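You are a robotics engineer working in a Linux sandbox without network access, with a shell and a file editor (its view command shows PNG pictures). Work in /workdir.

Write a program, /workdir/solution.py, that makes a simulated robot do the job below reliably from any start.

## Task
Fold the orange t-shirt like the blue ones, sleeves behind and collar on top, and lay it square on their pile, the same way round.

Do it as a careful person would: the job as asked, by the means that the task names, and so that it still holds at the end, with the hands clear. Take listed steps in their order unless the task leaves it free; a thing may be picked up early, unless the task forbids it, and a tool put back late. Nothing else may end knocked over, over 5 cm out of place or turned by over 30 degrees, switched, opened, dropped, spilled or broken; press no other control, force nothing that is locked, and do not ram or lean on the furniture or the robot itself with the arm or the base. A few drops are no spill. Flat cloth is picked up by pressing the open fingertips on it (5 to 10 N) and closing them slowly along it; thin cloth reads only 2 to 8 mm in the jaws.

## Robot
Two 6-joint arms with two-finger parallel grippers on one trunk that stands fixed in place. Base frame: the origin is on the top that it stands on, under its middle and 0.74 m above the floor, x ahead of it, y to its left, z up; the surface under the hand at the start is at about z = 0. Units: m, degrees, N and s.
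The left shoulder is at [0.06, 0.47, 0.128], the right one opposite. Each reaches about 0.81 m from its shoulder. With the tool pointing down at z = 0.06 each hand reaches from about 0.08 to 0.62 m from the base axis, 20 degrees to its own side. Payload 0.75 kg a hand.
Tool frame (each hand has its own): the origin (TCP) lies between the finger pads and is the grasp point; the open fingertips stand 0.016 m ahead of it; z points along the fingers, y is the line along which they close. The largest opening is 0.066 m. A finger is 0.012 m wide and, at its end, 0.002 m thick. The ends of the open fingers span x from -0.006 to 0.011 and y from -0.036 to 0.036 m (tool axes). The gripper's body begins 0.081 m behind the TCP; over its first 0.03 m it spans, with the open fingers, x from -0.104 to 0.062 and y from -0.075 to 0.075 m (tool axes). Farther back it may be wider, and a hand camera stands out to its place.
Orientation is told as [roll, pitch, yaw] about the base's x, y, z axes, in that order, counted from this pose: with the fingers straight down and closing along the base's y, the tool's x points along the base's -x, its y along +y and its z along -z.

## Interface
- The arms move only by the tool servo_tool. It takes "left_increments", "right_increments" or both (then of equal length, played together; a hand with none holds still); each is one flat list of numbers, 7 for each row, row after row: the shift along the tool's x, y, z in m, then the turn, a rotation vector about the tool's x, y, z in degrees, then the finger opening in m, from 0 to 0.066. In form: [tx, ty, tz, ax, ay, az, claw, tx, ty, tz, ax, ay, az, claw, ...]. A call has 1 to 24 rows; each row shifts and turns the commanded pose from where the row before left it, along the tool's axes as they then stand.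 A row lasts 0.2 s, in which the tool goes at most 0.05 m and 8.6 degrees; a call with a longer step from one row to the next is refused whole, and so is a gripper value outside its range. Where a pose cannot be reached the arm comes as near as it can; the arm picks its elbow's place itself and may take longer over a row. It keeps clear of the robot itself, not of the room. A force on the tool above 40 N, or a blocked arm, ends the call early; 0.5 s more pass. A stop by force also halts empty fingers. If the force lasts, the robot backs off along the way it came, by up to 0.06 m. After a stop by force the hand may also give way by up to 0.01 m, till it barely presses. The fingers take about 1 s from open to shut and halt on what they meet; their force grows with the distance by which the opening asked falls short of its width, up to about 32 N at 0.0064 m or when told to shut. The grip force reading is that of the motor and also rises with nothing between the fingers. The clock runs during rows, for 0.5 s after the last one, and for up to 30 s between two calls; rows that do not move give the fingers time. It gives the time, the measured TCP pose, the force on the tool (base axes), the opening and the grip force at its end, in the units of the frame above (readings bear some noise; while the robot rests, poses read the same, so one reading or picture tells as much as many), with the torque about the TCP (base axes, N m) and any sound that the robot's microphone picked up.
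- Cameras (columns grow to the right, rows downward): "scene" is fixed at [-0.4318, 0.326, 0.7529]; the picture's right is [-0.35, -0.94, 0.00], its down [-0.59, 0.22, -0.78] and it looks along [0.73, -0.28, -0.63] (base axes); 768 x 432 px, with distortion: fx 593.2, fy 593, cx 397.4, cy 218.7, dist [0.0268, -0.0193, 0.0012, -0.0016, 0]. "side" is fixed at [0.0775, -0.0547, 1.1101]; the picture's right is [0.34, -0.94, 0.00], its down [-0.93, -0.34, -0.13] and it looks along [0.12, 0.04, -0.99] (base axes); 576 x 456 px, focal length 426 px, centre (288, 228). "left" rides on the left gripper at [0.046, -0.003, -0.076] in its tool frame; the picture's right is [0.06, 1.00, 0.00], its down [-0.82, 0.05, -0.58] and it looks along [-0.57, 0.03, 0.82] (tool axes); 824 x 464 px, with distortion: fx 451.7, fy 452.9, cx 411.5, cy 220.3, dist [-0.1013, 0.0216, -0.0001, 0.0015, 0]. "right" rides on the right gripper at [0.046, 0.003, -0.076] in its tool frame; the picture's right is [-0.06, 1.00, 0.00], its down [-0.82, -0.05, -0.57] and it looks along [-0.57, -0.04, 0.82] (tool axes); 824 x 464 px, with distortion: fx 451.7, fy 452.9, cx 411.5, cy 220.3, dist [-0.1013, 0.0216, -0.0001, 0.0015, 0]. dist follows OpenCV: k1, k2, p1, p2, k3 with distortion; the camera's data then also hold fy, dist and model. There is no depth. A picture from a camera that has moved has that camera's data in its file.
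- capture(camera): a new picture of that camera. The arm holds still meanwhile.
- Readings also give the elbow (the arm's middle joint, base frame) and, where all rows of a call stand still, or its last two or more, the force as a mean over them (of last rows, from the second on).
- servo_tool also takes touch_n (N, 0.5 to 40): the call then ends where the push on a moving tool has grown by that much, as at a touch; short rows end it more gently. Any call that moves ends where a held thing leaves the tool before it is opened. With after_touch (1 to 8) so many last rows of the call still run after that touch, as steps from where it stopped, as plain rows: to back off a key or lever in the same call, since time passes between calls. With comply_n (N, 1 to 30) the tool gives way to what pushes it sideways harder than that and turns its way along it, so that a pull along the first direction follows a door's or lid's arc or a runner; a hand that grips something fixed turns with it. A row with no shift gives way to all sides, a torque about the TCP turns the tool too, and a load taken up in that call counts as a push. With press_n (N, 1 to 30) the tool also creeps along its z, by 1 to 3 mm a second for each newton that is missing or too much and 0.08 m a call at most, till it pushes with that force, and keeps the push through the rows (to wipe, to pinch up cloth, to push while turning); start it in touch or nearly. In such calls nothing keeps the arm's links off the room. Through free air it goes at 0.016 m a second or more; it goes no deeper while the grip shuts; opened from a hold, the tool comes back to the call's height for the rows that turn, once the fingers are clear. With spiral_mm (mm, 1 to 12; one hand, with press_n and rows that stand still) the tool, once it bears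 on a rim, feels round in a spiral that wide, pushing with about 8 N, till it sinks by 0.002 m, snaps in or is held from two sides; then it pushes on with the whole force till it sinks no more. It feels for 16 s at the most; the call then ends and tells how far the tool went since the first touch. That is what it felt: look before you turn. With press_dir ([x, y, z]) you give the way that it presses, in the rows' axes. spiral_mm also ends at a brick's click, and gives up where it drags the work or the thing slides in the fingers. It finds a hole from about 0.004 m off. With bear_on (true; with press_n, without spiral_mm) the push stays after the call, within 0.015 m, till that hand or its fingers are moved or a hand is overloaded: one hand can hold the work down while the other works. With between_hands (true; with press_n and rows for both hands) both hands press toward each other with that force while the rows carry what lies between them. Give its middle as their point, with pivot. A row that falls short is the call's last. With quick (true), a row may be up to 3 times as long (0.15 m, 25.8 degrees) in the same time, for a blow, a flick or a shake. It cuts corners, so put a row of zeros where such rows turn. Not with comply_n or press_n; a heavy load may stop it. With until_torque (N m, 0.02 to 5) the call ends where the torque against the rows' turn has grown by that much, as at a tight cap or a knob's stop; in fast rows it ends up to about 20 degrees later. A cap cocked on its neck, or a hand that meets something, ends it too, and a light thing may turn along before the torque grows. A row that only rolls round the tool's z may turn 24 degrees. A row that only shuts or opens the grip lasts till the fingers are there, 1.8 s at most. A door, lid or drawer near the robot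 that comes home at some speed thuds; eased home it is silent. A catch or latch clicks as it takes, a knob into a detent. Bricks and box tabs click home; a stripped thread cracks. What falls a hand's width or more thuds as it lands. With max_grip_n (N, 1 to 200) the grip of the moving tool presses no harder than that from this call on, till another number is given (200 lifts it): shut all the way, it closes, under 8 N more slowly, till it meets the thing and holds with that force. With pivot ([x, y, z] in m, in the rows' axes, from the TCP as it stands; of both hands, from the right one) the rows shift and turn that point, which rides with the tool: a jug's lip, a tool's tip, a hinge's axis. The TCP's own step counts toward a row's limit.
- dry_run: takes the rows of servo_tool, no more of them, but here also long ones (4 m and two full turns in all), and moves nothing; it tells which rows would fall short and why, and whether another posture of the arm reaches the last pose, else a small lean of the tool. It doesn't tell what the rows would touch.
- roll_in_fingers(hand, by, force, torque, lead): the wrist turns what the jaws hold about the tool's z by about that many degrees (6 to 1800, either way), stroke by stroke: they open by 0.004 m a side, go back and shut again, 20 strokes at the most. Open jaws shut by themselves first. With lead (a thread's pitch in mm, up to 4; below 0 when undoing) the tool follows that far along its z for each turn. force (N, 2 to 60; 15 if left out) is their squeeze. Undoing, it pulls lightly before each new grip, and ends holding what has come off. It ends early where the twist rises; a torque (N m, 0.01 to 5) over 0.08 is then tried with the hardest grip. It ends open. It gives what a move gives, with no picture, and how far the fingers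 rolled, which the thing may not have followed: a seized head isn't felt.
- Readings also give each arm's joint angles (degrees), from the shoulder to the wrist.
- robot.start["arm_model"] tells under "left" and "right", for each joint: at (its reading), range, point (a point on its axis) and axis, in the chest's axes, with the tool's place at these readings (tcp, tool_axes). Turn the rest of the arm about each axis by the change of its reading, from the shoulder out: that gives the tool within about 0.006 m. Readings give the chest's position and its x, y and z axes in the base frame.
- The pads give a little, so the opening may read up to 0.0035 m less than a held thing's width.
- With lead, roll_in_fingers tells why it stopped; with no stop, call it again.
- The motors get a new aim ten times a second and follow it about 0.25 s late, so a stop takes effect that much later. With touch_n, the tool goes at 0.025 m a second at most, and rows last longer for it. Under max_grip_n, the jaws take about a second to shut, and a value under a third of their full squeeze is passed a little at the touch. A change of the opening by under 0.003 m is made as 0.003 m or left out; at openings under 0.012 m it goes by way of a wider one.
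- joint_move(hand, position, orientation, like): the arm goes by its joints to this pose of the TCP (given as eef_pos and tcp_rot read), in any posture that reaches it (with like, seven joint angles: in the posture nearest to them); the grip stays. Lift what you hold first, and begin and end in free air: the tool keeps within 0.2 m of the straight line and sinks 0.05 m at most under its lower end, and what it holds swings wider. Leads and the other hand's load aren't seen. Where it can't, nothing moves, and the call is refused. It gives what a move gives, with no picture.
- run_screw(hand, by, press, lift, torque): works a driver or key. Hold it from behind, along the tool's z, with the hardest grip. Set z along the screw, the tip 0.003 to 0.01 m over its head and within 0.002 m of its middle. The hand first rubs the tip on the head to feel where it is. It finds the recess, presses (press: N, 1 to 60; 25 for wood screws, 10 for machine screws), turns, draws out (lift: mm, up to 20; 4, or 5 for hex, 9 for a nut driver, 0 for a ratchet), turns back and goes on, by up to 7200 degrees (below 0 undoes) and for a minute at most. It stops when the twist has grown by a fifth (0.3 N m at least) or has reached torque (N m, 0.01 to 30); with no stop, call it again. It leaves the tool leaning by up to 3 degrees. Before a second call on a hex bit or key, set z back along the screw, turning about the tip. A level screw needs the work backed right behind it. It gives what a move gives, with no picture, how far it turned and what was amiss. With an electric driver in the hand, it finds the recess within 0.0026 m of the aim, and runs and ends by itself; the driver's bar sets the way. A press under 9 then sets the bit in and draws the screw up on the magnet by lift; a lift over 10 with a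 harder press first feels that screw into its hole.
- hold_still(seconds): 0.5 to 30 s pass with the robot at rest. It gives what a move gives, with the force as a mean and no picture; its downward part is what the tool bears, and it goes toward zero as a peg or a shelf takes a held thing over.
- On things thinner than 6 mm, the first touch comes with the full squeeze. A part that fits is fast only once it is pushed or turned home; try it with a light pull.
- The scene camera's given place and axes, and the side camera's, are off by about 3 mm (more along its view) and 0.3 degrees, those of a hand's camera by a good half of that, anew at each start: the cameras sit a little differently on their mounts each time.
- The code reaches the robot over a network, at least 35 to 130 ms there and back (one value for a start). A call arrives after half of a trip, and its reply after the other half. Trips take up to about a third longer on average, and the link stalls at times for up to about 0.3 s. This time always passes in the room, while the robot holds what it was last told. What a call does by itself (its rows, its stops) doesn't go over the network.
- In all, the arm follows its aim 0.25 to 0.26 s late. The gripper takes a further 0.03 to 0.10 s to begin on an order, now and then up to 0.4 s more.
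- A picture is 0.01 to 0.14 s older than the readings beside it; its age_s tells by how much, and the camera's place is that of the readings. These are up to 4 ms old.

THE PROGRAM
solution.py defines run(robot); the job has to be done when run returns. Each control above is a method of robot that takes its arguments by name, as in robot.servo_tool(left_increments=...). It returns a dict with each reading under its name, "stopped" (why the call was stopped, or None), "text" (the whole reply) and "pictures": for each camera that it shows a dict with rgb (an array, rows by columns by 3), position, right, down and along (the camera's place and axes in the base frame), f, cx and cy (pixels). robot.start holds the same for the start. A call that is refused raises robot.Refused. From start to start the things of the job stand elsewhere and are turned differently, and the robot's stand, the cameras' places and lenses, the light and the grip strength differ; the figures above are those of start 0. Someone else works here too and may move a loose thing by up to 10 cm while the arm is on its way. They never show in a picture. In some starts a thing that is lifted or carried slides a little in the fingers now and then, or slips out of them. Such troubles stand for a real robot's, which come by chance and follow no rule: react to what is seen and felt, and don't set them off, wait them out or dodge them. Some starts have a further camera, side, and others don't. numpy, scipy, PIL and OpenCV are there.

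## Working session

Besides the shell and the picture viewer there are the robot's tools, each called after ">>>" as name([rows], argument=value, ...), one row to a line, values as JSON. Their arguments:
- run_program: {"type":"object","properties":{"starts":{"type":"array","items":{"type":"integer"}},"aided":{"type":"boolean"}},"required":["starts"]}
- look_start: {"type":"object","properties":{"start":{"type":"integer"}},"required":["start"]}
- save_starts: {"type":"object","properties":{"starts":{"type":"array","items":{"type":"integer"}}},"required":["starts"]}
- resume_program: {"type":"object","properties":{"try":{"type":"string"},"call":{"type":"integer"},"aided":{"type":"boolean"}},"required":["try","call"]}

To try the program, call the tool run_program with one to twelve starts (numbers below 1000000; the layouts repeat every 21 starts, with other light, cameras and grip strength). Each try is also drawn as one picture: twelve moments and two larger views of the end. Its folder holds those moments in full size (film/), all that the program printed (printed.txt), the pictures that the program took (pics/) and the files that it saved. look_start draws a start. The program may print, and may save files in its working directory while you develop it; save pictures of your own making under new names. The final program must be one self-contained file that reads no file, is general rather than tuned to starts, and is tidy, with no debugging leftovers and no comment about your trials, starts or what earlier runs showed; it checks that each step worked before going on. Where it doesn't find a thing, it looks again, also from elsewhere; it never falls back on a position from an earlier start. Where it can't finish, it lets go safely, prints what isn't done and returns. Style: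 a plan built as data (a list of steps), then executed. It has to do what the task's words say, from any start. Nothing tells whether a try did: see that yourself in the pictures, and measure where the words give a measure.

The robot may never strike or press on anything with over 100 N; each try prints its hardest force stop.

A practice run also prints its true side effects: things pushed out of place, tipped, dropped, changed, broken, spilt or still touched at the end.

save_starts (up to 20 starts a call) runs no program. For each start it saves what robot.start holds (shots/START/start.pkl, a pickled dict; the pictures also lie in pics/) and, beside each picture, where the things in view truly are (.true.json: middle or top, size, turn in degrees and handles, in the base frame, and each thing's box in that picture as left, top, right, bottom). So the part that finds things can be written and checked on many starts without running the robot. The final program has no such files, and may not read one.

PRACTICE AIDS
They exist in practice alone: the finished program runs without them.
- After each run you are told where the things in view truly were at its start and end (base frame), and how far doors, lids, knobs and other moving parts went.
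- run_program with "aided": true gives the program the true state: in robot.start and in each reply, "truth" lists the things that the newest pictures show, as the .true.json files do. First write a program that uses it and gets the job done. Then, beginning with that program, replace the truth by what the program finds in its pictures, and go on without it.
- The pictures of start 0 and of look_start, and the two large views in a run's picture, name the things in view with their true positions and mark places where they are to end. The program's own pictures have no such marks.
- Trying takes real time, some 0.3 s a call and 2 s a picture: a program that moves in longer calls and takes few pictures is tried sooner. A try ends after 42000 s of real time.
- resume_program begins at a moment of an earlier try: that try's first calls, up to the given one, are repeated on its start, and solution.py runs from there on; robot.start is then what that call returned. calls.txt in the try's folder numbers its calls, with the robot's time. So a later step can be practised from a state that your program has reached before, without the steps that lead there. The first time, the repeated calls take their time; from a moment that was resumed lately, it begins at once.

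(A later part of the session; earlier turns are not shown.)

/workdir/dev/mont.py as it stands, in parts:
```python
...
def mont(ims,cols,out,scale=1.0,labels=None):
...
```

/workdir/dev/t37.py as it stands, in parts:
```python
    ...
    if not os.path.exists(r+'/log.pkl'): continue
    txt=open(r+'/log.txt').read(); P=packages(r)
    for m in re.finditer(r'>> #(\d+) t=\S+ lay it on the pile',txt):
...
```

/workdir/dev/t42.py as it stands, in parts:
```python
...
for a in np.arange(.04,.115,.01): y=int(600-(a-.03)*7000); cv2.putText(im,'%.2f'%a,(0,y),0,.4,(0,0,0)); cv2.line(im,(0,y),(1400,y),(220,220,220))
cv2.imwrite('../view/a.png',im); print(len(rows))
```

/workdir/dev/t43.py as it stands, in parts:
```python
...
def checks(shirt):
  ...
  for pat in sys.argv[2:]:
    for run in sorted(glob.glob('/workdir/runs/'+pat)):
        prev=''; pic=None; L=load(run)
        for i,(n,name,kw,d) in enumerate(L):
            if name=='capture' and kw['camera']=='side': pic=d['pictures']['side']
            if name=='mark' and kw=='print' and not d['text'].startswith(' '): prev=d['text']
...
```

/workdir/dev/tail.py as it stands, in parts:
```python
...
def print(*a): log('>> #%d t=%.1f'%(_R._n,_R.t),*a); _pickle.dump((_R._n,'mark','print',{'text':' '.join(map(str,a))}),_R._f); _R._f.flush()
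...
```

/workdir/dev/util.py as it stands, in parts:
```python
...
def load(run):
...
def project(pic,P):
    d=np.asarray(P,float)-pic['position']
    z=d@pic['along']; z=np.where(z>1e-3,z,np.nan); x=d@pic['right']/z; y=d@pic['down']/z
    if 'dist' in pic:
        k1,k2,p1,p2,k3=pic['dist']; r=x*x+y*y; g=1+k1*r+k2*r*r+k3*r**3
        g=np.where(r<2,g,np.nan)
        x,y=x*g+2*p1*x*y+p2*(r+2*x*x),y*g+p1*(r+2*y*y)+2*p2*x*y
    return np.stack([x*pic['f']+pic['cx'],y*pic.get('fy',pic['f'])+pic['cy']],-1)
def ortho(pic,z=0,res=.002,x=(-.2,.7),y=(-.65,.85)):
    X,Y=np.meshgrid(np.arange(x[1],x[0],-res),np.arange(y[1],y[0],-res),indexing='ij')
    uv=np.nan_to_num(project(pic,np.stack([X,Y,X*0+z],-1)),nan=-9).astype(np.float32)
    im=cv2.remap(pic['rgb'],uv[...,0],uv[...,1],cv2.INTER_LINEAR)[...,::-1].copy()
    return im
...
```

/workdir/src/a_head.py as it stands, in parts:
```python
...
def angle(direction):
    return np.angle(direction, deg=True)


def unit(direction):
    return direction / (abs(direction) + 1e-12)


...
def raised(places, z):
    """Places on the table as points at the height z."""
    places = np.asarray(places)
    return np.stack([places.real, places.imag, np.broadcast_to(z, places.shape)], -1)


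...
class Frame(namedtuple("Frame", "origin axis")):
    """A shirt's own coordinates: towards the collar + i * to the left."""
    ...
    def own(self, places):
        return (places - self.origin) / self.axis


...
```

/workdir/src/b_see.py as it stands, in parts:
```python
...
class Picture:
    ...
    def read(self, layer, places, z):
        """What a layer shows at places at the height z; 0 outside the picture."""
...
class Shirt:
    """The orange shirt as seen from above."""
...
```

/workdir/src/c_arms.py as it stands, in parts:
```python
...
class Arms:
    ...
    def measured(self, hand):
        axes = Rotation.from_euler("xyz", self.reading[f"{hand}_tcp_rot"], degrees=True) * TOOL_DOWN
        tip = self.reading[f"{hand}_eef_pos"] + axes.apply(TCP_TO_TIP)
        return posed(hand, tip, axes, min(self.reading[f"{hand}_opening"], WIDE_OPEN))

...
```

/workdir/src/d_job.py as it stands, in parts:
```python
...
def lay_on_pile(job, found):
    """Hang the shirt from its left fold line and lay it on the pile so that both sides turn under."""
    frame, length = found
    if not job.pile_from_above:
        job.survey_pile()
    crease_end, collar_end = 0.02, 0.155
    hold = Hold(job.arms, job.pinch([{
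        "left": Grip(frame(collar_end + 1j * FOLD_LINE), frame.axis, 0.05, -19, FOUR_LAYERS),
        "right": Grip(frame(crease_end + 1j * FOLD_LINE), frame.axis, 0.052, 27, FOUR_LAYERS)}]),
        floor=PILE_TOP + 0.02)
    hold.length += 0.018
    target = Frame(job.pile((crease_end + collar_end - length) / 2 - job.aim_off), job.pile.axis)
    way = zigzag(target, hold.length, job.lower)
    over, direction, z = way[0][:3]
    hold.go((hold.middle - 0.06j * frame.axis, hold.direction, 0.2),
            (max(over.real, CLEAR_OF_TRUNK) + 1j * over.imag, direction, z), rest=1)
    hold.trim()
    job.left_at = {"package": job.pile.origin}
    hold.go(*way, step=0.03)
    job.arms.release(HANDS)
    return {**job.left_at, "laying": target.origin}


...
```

View /workdir/view/a.png

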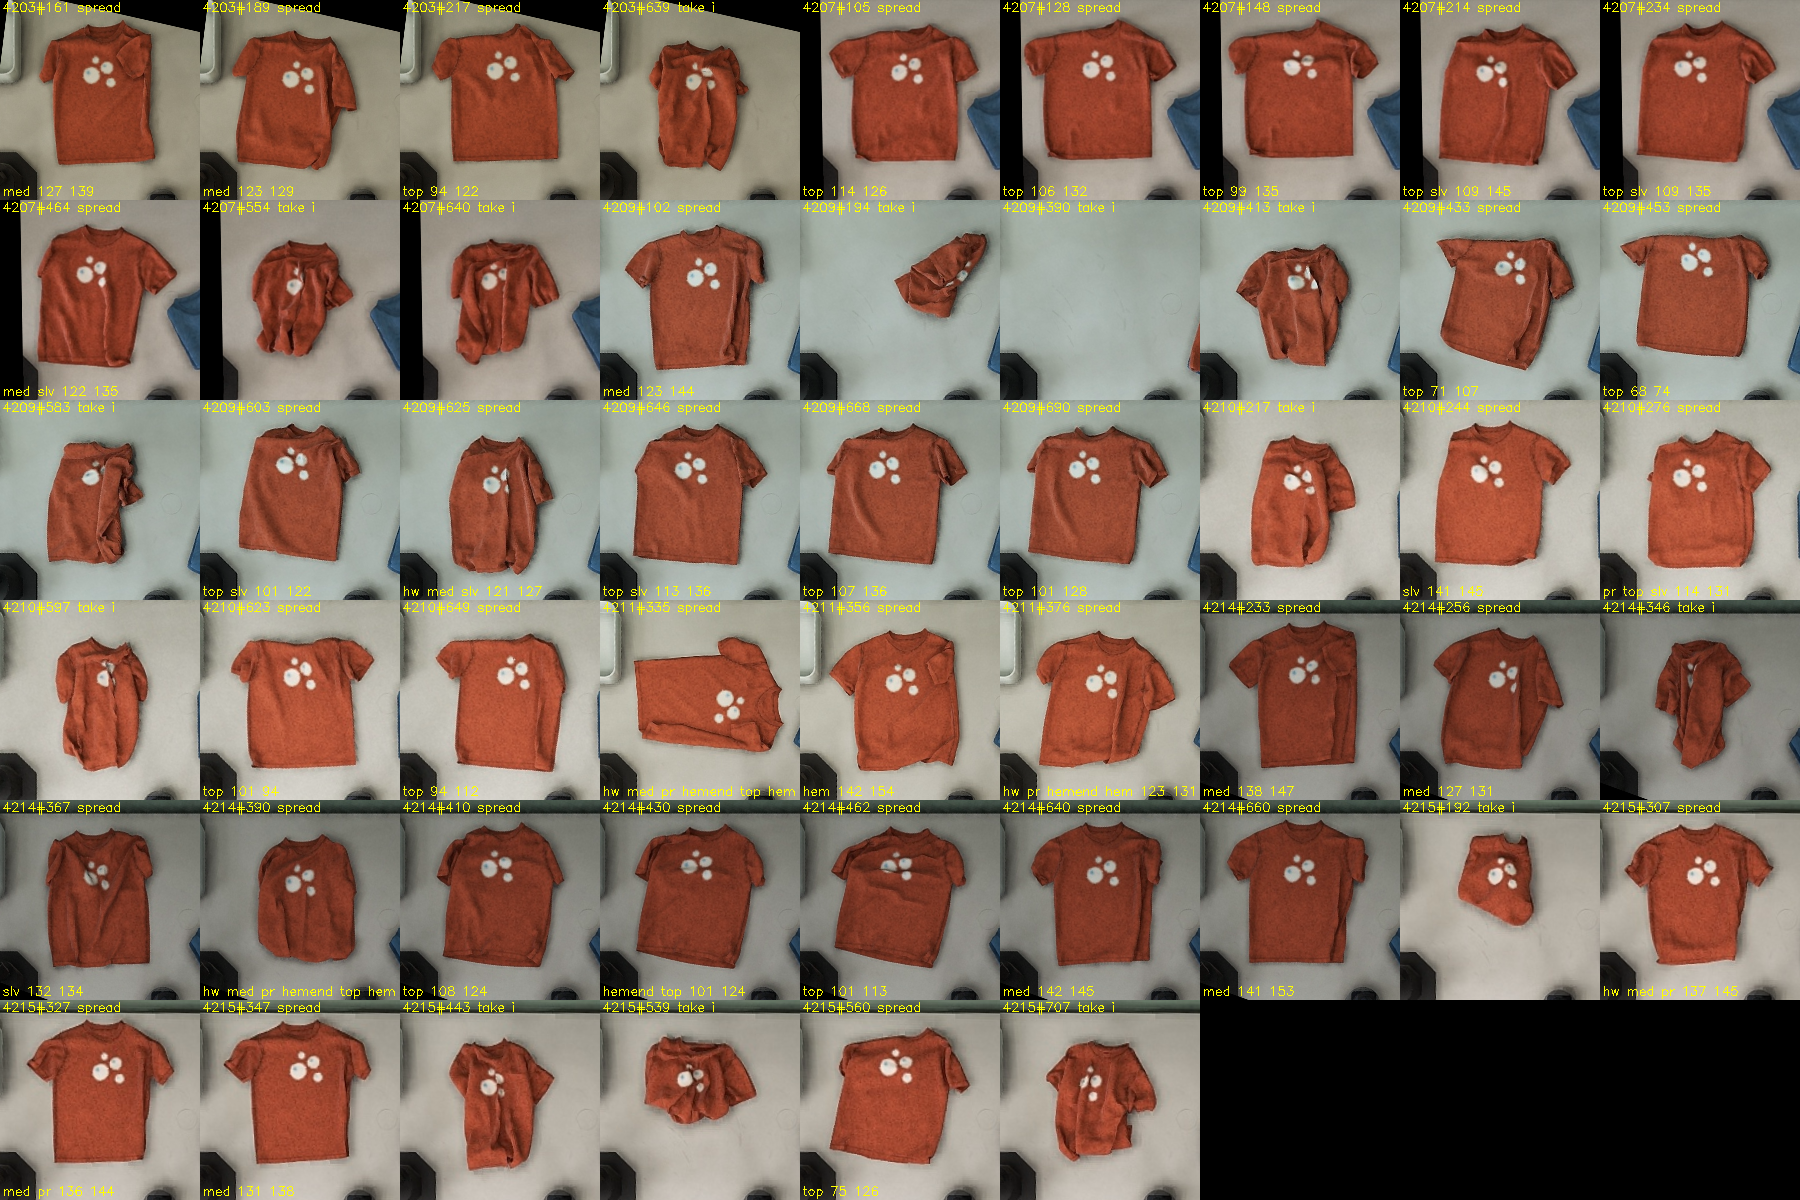

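```bash
cd /workdir/dev; cat > t44.py <<'E'
"""each P: pinch places in the print's frame, result"""
from t43 import *
import re
rows=[]; ims=[]
for pat in sys.argv[1:]:
  for run in sorted(glob.glob('/workdir/runs/'+pat)):
    L=load(run); txt=open(run+'/log.txt').read(); prev='';last=None; cur=None
    for i,(n,name,kw,d) in enumerate(L):
        if name=='capture' and kw['camera']=='scene': sc=d['pictures']['scene']
        if name=='mark' and kw=='print' and not d['text'].startswith(' '):
            cur=dict(n=n,before=last,after=prev,hang=[]) if d['text'].startswith('spread') else None; prev=d['text']
        if name=='mark' and kw=='print' and d['text'].startswith(' '): cur=None
        if cur and name=='mark' and kw=='grips' and 'g' not in cur: cur['g']=d['grips']; cur['gn']=n
        if cur and name=='mark' and kw=='hang': cur['hang'].append(sc); cur.setdefault('op',[L[i-2][3].get(h+'_opening') for h in S.HANDS])
        if name=='mark' and kw=='look':
            last=d
            if cur and 'g' in cur and len(cur['hang'])==2:
                a=S.Shirt(cur['before']['seen']/100.); b=S.Shirt(d['seen']/100.); g=cur['g']
                l,r=g['left'][0],g['right'][0]; ax=-1j*S.unit(l-r); P=S.Frame(a.white.mean(),ax)
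                part=txt[txt.index('>> #%d '%cur['n']):]; part=part[:part.index(' look ')]
                sh=[(complex(x)/1000/ax,float(y)) for x,y in re.findall(r'shift (\S+) agree (\S+)',part)]
                f=lambda z:'(%3.0f %4.0f)'%(z.real*1e3,z.imag*1e3)
                c=checks(b)
                print('%s#%-3d %-7s ax %4.0f L %s R %s sh %s%.1f %s%.1f op %.1f %.1f -> %s'%(run[-4:],cur['n'],cur['after'][:7],S.angle(ax),f(P.own(l)),f(P.own(r)),f(sh[0][0]),sh[0][1],f(sh[1][0]),sh[1][1],cur['op'][0]*1e3,cur['op'][1]*1e3,c))
                uv=project(cur['hang'][0],[.205,.18,.33]).astype(int); im=cur['hang'][0]['rgb'][max(0,uv[1]-130):,max(0,uv[0]-130):][:240,:260,::-1].copy()
                im=cv2.resize(im,(208,192)); cv2.putText(im,'%s#%d'%(run[-4:],cur['n']),(2,11),0,.42,(0,255,255),1); cv2.putText(im,c,(2,188),0,.42,(0,255,255),1); ims.append(im)
            cur=None
mont(ims[:54],9,'../view/a.png')
E
python3 t44.py '073*'
```

```text
4203#133 lay it  ax  -89 L ( 89   91) R ( 89 -145) sh ( 10    8)1.0 ( -4    0)0.9 op 3.4 3.6 -> med 127 139
4203#161 spread  ax   10 L (100   99) R (100 -104) sh (  2  -11)1.0 (  4   -1)0.9 op 3.6 2.4 -> med 123 129
4203#189 spread  ax  -16 L ( 67  129) R ( 67 -106) sh (  1    2)1.0 (  1   -2)1.0 op 5.3 2.6 -> top 94 122
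4203#500 turn it ax  -92 L (105  116) R (105 -125) sh ( 14    9)1.0 ( -2   -0)0.9 op 4.1 2.4 ->  154 162
4203#639 take it ax  -12 L ( 46  110) R ( 46  -93) sh ( -3  -17)1.0 (  7   -7)0.9 op 4.3 2.9 ->  127 131
4205#60  lay it  ax  -88 L ( 84  114) R ( 84 -140) sh ( -8    6)0.9 (  2   -0)1.0 op 2.7 3.0 ->  146 147
4206#64  lay it  ax  -83 L ( 91  112) R ( 91 -140) sh ( -5    5)1.0 ( -2   -4)1.0 op 2.2 2.2 ->  130 140
4207#84  lay it  ax  -78 L ( 62  117) R ( 62 -146) sh ( -3   -3)1.0 (-11    5)1.0 op 3.7 3.2 -> top 114 126
4207#105 spread  ax   -0 L ( 77  128) R ( 77 -145) sh ( -4   -2)1.0 ( -8    6)1.0 op 4.3 2.5 -> top 106 132
4207#128 spread  ax    0 L ( 74  126) R ( 74 -143) sh ( -6    0)1.0 (-10    6)0.9 op 3.7 3.2 -> top 99 135
4207#193 lay it  ax  -81 L ( 90   83) R ( 90 -153) sh ( -3   -4)0.9 (-10    2)1.0 op 3.7 2.2 -> top slv 109 145
4207#214 spread  ax    0 L ( 78   85) R ( 78 -165) sh ( -6   -2)1.0 ( -8   10)1.0 op 5.5 3.5 -> top slv 109 135
4207#442 lay it  ax  -77 L ( 96   92) R ( 96 -151) sh ( -5   -3)1.0 (-12    1)0.9 op 5.0 2.0 -> med slv 122 135
4207#464 spread  ax   -4 L ( 80   99) R ( 80 -156) sh ( -4   -2)1.0 ( -9    9)1.0 op 4.5 3.5 ->  139 150
4207#554 take it ax   -6 L ( 49   86) R ( 49 -104) sh (-10   -1)1.0 ( -6   15)1.0 op 5.0 4.0 ->  123 144
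4207#640 take it ax  -10 L ( 48   86) R ( 48 -140) sh ( -4   -3)1.0 (-10   12)1.0 op 2.5 3.2 ->  133 144
4209#81  lay it  ax  -84 L ( 77  124) R ( 77 -134) sh (  6    1)1.0 (  0    2)1.0 op 2.7 3.4 -> med 123 144
4209#102 spread  ax    4 L ( 87  137) R ( 87 -131) sh (  0    0)1.0 (  2    2)1.0 op 3.1 3.1 ->  138 140
4209#303 lay it  ax  -79 L ( 67   89) R ( 67 -145) sh (  4    1)1.0 (  3    4)0.9 op 3.1 6.5 ->  141 137
4209#413 take it ax   21 L ( 44  148) R ( 44  -96) sh ( -3   -1)1.0 ( -3   -1)0.9 op 2.7 3.4 -> top 71 107
4209#433 spread  ax  -11 L ( 40  127) R ( 40 -128) sh (  2    0)1.0 (  2    0)1.0 op 5.8 3.7 -> top 68 74
4209#494 lay it  ax  -87 L ( 98  108) R ( 98 -140) sh (  4    4)1.0 (  0    4)0.9 op 3.1 3.7 ->  147 148
4209#583 take it ax  -14 L ( 39   76) R ( 39  -95) sh ( -9   -4)0.9 ( -2   -1)0.9 op 5.1 3.4 -> top slv 101 122
4209#603 spread  ax   -4 L ( 85   33) R ( 85 -104) sh (  3   10)0.9 (  0   -6)0.8 op 3.7 2.4 -> hw med slv 121 127
4209#625 spread  ax   -3 L ( 56   85) R ( 56 -107) sh ( -6   -8)1.0 (  0   -4)0.9 op 3.7 4.4 -> top slv 113 136
4209#646 spread  ax    0 L ( 68   97) R ( 68 -147) sh ( -0  -12)1.0 ( -0   -2)1.0 op 4.4 3.4 -> top 107 136
4209#668 spread  ax    1 L ( 70   97) R ( 70 -163) sh ( -0  -14)1.0 ( -0   -2)1.0 op 4.8 3.1 -> top 101 128
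4210#101 lay it  ax  -79 L ( 61  101) R ( 61 -145) sh ( -4    1)1.0 ( -9   -4)1.0 op 1.8 4.0 ->  134 136
4210#217 take it ax  -16 L ( 53   96) R ( 53 -111) sh ( -2    1)1.0 ( -4    1)1.0 op 4.7 4.0 -> slv 141 145
4210#244 spread  ax   -4 L (103   65) R (103 -138) sh (  4    4)0.9 ( -7    8)1.0 op 2.2 3.0 -> pr top slv 114 131
4210#473 turn it ax  -93 L ( 97  107) R ( 97 -132) sh ( -0    6)1.0 ( -4   -6)1.0 op 2.7 4.0 ->  141 157
4210#597 take it ax  -12 L ( 27  116) R ( 27  -87) sh ( -3    5)1.0 ( -0    2)1.0 op 2.7 2.7 -> top 101 94
4210#623 spread  ax    3 L ( 80  139) R ( 80  -86) sh ( -8    6)1.0 ( -7   18)0.9 op 3.5 2.0 -> top 94 112
4210#753 lay it  ax  -85 L ( 73  108) R ( 73 -148) sh ( -4    4)1.0 ( -7   -5)1.0 op 3.0 3.7 ->  147 150
4211#335 spread  ax  -87 L ( 99  124) R ( 99 -119) sh ( -2   -8)1.0 (  2    4)1.0 op 2.5 4.1 -> hem 142 154
4211#356 spread  ax    8 L (107  102) R (107 -104) sh ( -2   -2)1.0 ( 13    4)1.0 op 3.9 3.2 -> hw pr hemend hem 123 131
4211#376 spread  ax  -11 L ( 82  121) R ( 82 -131) sh ( -2    2)1.0 (  2   -2)1.0 op 3.2 3.5 ->  138 149
4213#82  lay it  ax  -80 L ( 68  103) R ( 68 -150) sh ( -7    5)1.0 ( -3   -4)1.0 op 1.8 2.0 ->  142 146
4214#212 turn it ax  -90 L ( 64   77) R ( 64 -138) sh ( -2    2)1.0 ( -0    0)1.0 op 2.4 3.6 -> med 138 147
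4214#233 spread  ax   10 L (102  104) R (102 -101) sh (  0    0)1.0 (-10   -0)0.9 op 3.4 2.2 -> med 127 131
4214#256 spread  ax  -15 L ( 68  121) R ( 68 -103) sh (  2    1)1.0 (  0    0)1.0 op 2.9 3.4 ->  136 139
4214#346 take it ax   -0 L ( 21   54) R ( 21 -131) sh ( -2   -0)0.9 ( -2   -0)1.0 op 2.4 2.9 -> slv 132 134
4214#367 spread  ax    6 L (104   70) R (104  -79) sh (-13   -9)0.9 (  0    2)1.0 op 1.9 2.4 -> hw med pr hemend top hem slv 74 124
4214#390 spread  ax    6 L ( 65   86) R ( 65 -128) sh ( -2    0)1.0 ( -4    0)1.0 op 2.9 4.1 -> top 108 124
4214#410 spread  ax    0 L ( 63  101) R ( 63 -133) sh ( -4   -2)1.0 (  0    2)1.0 op 3.6 3.1 -> hemend top 101 124
4214#621 lay it  ax  -81 L ( 59  109) R ( 59 -141) sh ( -2    0)1.0 ( -0   -2)1.0 op 2.6 3.6 -> med 142 145
4214#640 spread  ax   -0 L ( 84  129) R ( 84 -129) sh ( -2   -0)1.0 ( -4   -4)1.0 op 2.9 4.1 -> med 141 153
4214#660 spread  ax   -2 L ( 90  128) R ( 90 -135) sh (  0    0)1.0 ( -2   -2)1.0 op 4.1 4.1 ->  118 140
4215#98  lay it  ax  -91 L ( 86   99) R ( 86 -142) sh ( -0    4)0.9 ( -0   -0)1.0 op 3.4 4.7 ->  135 144
4215#287 lay it  ax  -74 L ( 48  116) R ( 48 -133) sh ( -1    2)1.0 ( -1   -2)1.0 op 3.1 4.0 -> hw med pr 137 145
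4215#307 spread  ax    1 L ( 86  138) R ( 86 -120) sh ( -2    0)1.0 ( -6    0)1.0 op 3.1 3.7 -> med pr 136 144
4215#327 spread  ax   -2 L ( 80  142) R ( 80 -113) sh ( -2   -0)1.0 ( -4   -0)1.0 op 3.4 5.3 -> med 131 138
4215#347 spread  ax    3 L ( 79  144) R ( 79 -117) sh ( -0   -2)1.0 ( -6    0)1.0 op 3.4 4.0 ->  135 129
4215#443 take it ax    8 L ( 58   95) R ( 58 -109) sh ( -4    1)1.0 ( -6   -1)1.0 op 4.0 2.5 ->  137 140
4215#539 take it ax    7 L ( 62  103) R ( 62 -117) sh ( -6   -1)1.0 ( -8    1)1.0 op 2.2 3.7 -> top 75 126
4215#605 lay it  ax  -88 L ( 95  108) R ( 95 -133) sh ( -2    4)0.9 ( -4   -2)1.0 op 2.5 4.7 ->  135 146
4215#707 take it ax   -8 L ( 55   76) R ( 55 -130) sh ( -4    1)0.9 (  0   -2)1.0 op 4.0 2.8 ->  123 131
4216#63  lay it  ax  -84 L ( 86  108) R ( 86 -142) sh (  0    4)0.9 (  7   -7)1.0 op 2.9 3.2 ->  124 133
4217#124 turn it ax  -91 L ( 93   88) R ( 93 -143) sh ( 12    0)1.0 ( -2   -4)1.0 op 1.8 3.0 ->  128 135
```

View /workdir/view/a.png

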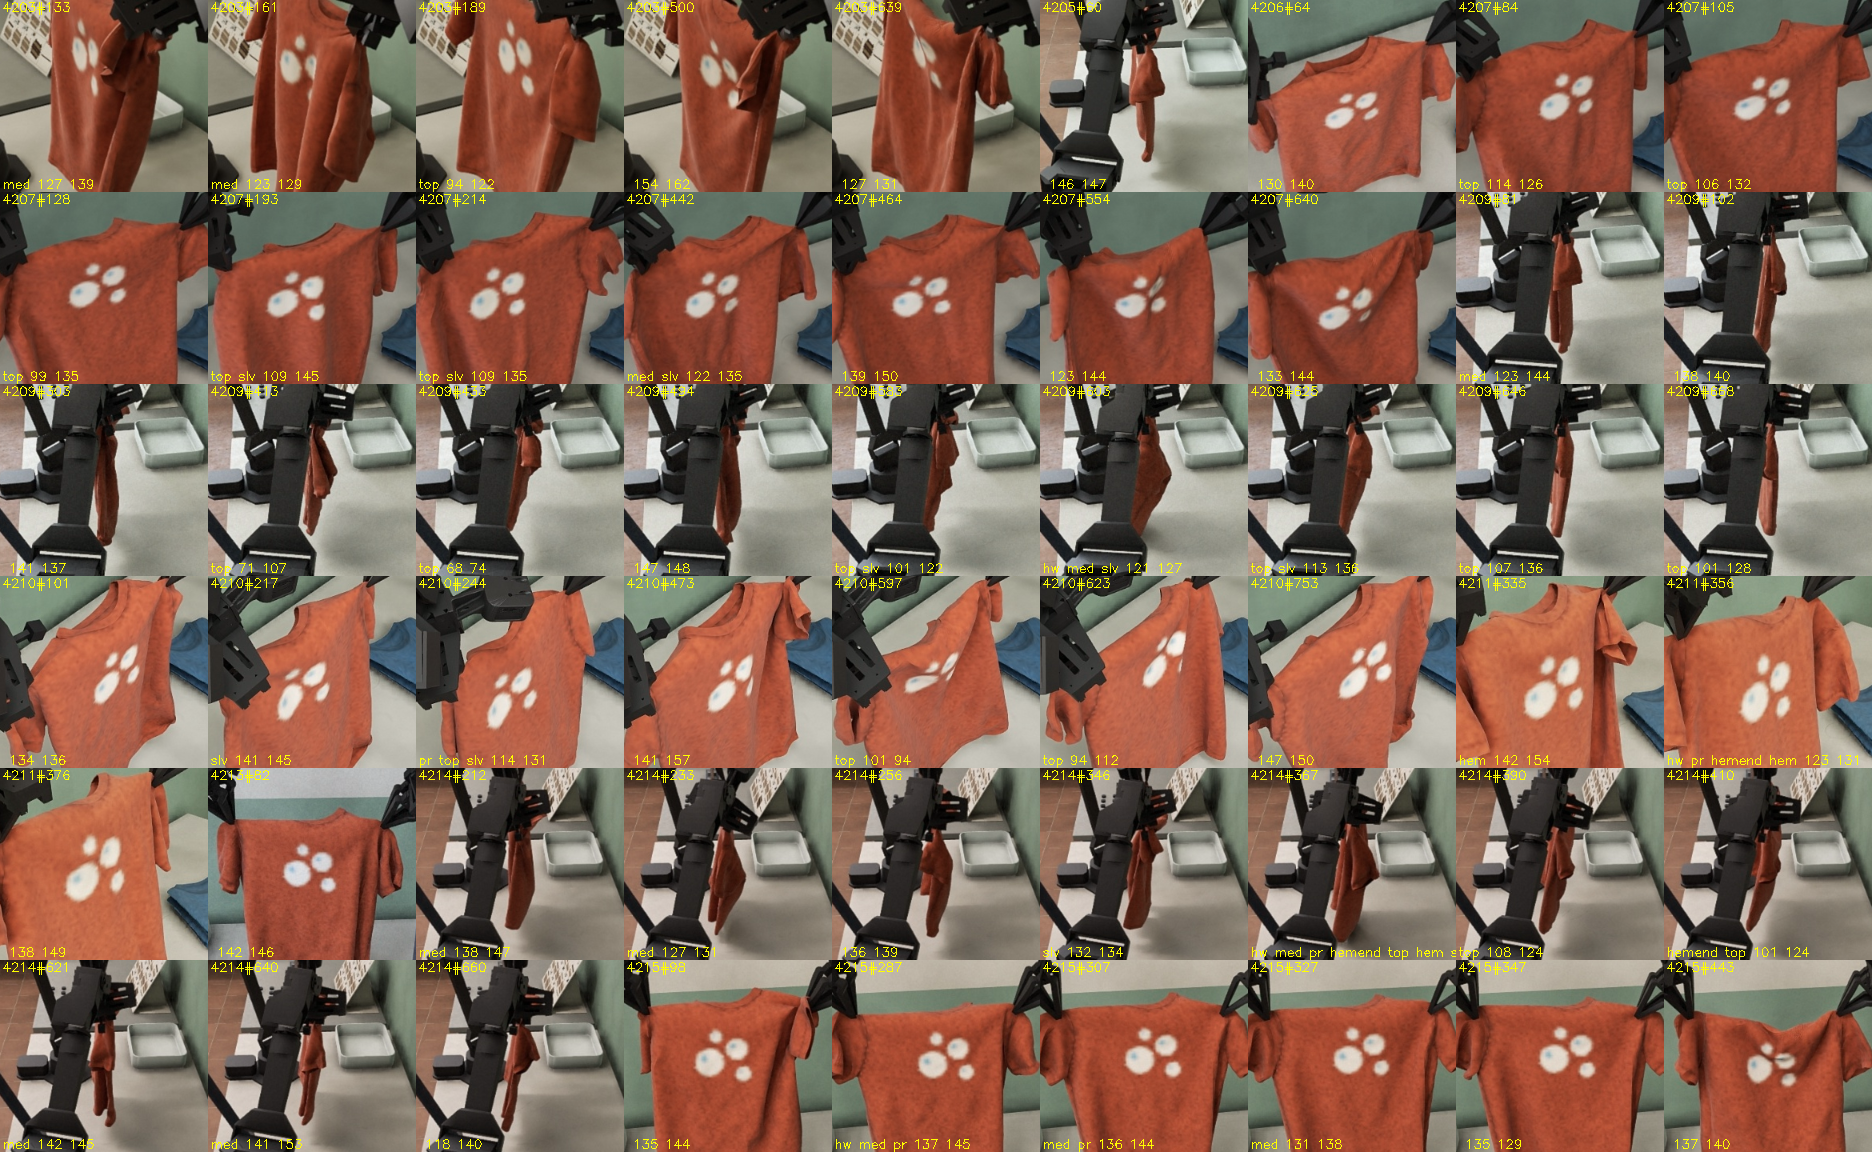

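```bash
cd /workdir/dev; cat > t45.py <<'E'
"""each Z: halved state with grips, hang, end, package"""
from t43 import *
import re
ims=[]
for pat in sys.argv[1:]:
  for run in sorted(glob.glob('/workdir/runs/'+pat)):
    L=load(run); txt=open(run+'/log.txt').read(); cur=None
    for i,(n,name,kw,d) in enumerate(L):
        if name=='capture' and kw['camera']=='scene': sc=d['pictures']['scene']
        if name=='capture' and kw['camera']=='side': sd=d['pictures']['side']
        if name=='mark' and kw=='print' and not d['text'].startswith(' '):
            cur=dict(n=n,side=sd,hang=[],before=last) if d['text'].startswith('lay it on') else None
        if cur and name=='mark' and kw=='grips': cur['g']={**d['grips'],**cur.get('g',{})}; cur['k']=cur.get('k',0)+1
        if cur and name=='mark' and kw=='hang': cur['hang'].append(sc); cur.setdefault('op',[L[i-2][3].get(h+'_opening') for h in S.HANDS])
        if name=='mark' and kw=='look':
            last=d
            if cur and len(cur['hang'])==2:
                a=S.Shirt(cur['before']['seen']/100.); g=cur['g']; l,r=g['left'][0],g['right'][0]; ax=S.unit(l-r); P=S.Frame(a.print,ax); pile=S.Frame(*d['pile'])
                part=txt[txt.index('>> #%d '%cur['n']):]; part=part[:part.index(' look ')]
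                sh=[(complex(x)/1000/ax,float(y)) for x,y in re.findall(r'shift (\S+) agree (\S+)',part)]
                k=part[:part.index(' grips ')].count('shift '); sh=sh[k-2:k]
                f=lambda z:'(%3.0f %4.0f)'%(z.real*1e3,z.imag*1e3)
                print('%s#%-3d L %s R %s sh %s%.2f %s%.2f tries %d op %.1f %.1f'%(run[-4:],cur['n'],f(P.own(l)),f(P.own(r)),f(sh[0][0]),sh[0][1],f(sh[1][0]),sh[1][1],cur['k'],cur['op'][0]*1e3,cur['op'][1]*1e3),' '.join(re.findall(r'hold #\d+ t=\S+ \w+ .*?(err \[.*?\])',part)))
                im=ortho(cur['side'],0,.002,(.08,.52),(-.06,.38))
                for p in(l,r): cv2.circle(im,(int((.38-p.imag)/.002),int((.52-p.real)/.002)),4,(0,255,255),1)
                cv2.putText(im,'%s#%d'%(run[-4:],cur['n']),(2,11),0,.42,(0,255,255),1); ims.append(im)
                for h,z in zip(cur['hang'],(.2,.08)):
                    uv=project(h,S.raised(pile(.05j),z)).astype(int); pad=cv2.copyMakeBorder(h['rgb'],200,200,200,200,0); w=130 if z>.1 else 90
                    uv=np.clip(uv,0,[767,431]); ims.append(cv2.resize(pad[uv[1]+200-w:uv[1]+200+w,uv[0]+200-w:uv[0]+200+w,::-1].copy(),(220,220)))
                ims.append(ortho(sd,.055,.0016,(pile.origin.real-.176,pile.origin.real+.176),(pile.origin.imag-.176,pile.origin.imag+.176))[:220,:220])
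            cur=None
mont([cv2.resize(i,(220,220)) for i in ims][:40],8,'../view/a.png')
E
python3 t45.py '073*' ; python3 t45.py '073*4207' '073*4215' '073*4209' >/dev/null
```

```text
4203#552 L ( 73   90) R (-62   90) sh ( -3   -3)0.99 ( -4    1)0.94 tries 1 op 4.8 3.8 err [-8. -5. -5.] err [ 3.  4. -1.] err [-14.  -3.  -1.] err [-1. -6.  3.]
4203#691 L ( 72   96) R (-63   96) sh ( -1   -2)0.99 ( -2    4)0.98 tries 1 op 6.0 6.2 err [-12.  -7.  -5.] err [ 3. -1.  3.] err [-24.  -5.  -6.] err [ -0. -10.   6.]
4205#101 L ( 80   95) R (-55   95) sh (  1    1)0.99 ( -3    6)0.96 tries 1 op 6.2 5.7 err [-8. -5. -2.] err [ 4.  3. -1.] err [-19.  -5. -10.] err [ 2. -6.  1.]
4206#105 L ( 76   96) R (-59   96) sh (  3    3)0.99 ( -6    6)0.98 tries 1 op 6.7 4.5 err [-4. -2. -1.] err [ 5.  5. -6.] err [-17.  -2. -11.] err [ 5. -3.  5.]
4207#503 L ( 86   94) R (-49   94) sh ( -4    1)0.99 ( -0    6)0.91 tries 2 op 6.0 6.3 err [-7. -4. -3.] err [ 5.  5. -2.] err [-18.  -2.  -9.] err [ 6. -3.  2.]
4207#594 L ( 88   99) R (-47   99) sh ( -4    1)0.98 ( -3    8)0.95 tries 1 op 4.7 3.7 err [-6. -1. -4.] err [ 5.  6. -3.] err [-16.  -2.  -9.] err [ 5. -2.  1.]
4207#680 L ( 87   85) R (-48   85) sh ( -6    1)0.98 ( -1   21)0.94 tries 2 op 5.0 6.0 err [-8. -9. -9.] err [ 6.  5. -1.] err [-26.  -5.  -7.] err [ 7. -4.  4.]
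4209#143 L ( 81   99) R (-54   99) sh ( -4   -2)0.99 ( -0    3)0.98 tries 1 op 6.1 5.1 err [-8. -3. -2.] err [ 7.  6. -6.] err [-18.  -2.  -1.] err [ 4. -6.  2.]
4209#344 L ( 65   87) R (-70   87) sh ( -4   -2)0.99 (  1    4)0.97 tries 1 op 5.1 4.4 err [-7. -0. -1.] err [ 5.  3. -7.] err [-15.   1.   2.] err [ 2. -6.  3.]
4209#536 L ( 65   92) R (-70   92) sh ( -3   -3)0.99 ( -1    4)0.98 tries 1 op 3.7 6.1 err [-5. -3. -1.] err [ 7.  6. -6.] err [-12.  -1.  -1.] err [ 4. -3.  2.]
4210#152 L ( 81   97) R (-54   97) sh (  6    5)0.99 (  1   14)0.96 tries 1 op 4.5 6.3 err [-8. -4. -2.] err [ 4.  4. -5.] err [-20.  -6.   4.] err [ 2. -5.  3.]
4210#526 L ( 81  100) R (-54  100) sh (  9    2)0.99 (  2   13)0.96 tries 1 op 6.3 4.3 err [-6. -3. -1.] err [ 6.  5. -2.] err [-22.  -5.   1.] err [ 3. -4.  5.]
4210#804 L ( 88   93) R (-47   93) sh (  7    1)0.99 (  0   11)0.93 tries 1 op 5.3 6.0 err [-6. -3.  1.] err [6. 4. 1.] err [-21.  -6.   2.] err [ 4. -5.  5.]
4211#417 L ( 80   92) R (-55   92) sh ( -0   -3)0.99 ( -3   -3)0.96 tries 1 op 4.4 3.9 err [-8. -5. -4.] err [ 8.  4. -8.] err [-15.  -1.   1.] err [ 3. -8. -2.]
4213#123 L ( 89   98) R (-46   98) sh (  6    3)0.98 ( -1    7)0.97 tries 1 op 6.2 4.4 err [-8. -5. -3.] err [ 8.  4. -3.] err [-16.  -1.   3.] err [ 4. -6.  2.]
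4214#297 L ( 83   92) R (-52   92) sh ( -2    1)0.99 ( -1   -2)0.96 tries 1 op 5.0 6.2 err [-6. -6. -5.] err [5. 4. 2.] err [-15.  -3. -10.] err [ 9. -1.  4.]
4214#700 L ( 79   92) R (-56   92) sh ( -2    1)0.99 ( -0    3)0.98 tries 1 op 6.2 6.5 err [-9. -6. -4.] err [5. 3. 1.] err [-23.  -2.  -8.] err [ 7. -1.  7.]
4215#137 L ( 77   93) R (-58   93) sh (  0    0)0.97 ( -1   12)0.97 tries 1 op 3.7 5.9 err [-3. -2. -2.] err [ 4.  7. -0.] err [-11.  -1.   5.] err [ 3. -5.  1.]
4215#388 L ( 79   98) R (-56   98) sh ( -0    3)0.98 ( -5    7)0.95 tries 1 op 6.2 6.5 err [-10.  -5.  -7.] err [5. 6. 0.] err [-23.  -2.  -3.] err [ 6. -3.  3.]
4215#491 L ( 88   95) R (-47   95) sh (  0    0)0.98 ( -3    3)0.95 tries 1 op 5.9 6.5 err [-7. -4. -3.] err [ 5.  7. -2.] err [-15.  -2.   1.] err [ 8. -3.  1.]
4215#653 L ( 77   93) R (-58   93) sh ( -2    4)0.97 (  1   10)0.95 tries 1 op 4.3 6.5 err [-9. -4. -9.] err [ 4.  6. -2.] err [-19.  -0. -16.] err [ 7. -4.  1.]
4215#749 L ( 71   97) R (-64   97) sh ( -1    1)0.97 ( -2   10)0.97 tries 1 op 4.3 6.5 err [-6. -2. -7.] err [ 5.  7. -5.] err [-15.   0. -15.] err [ 4. -3. -2.]
4216#105 L ( 80   97) R (-55   97) sh ( -3   -0)0.99 ( -1   -4)0.98 tries 1 op 5.0 6.5 err [-5. -2. -6.] err [ 3.  4. -1.] err [-12.  -1.  -9.] err [ 8. -3.  1.]
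4217#163 L ( 75   89) R (-60   89) sh (  4    2)0.99 ( -3    6)0.97 tries 1 op 4.8 6.4 err [-4. -1.  4.] err [3. 4. 1.] err [-10.  -1.  -6.] err [ 2. -7.  3.]
```

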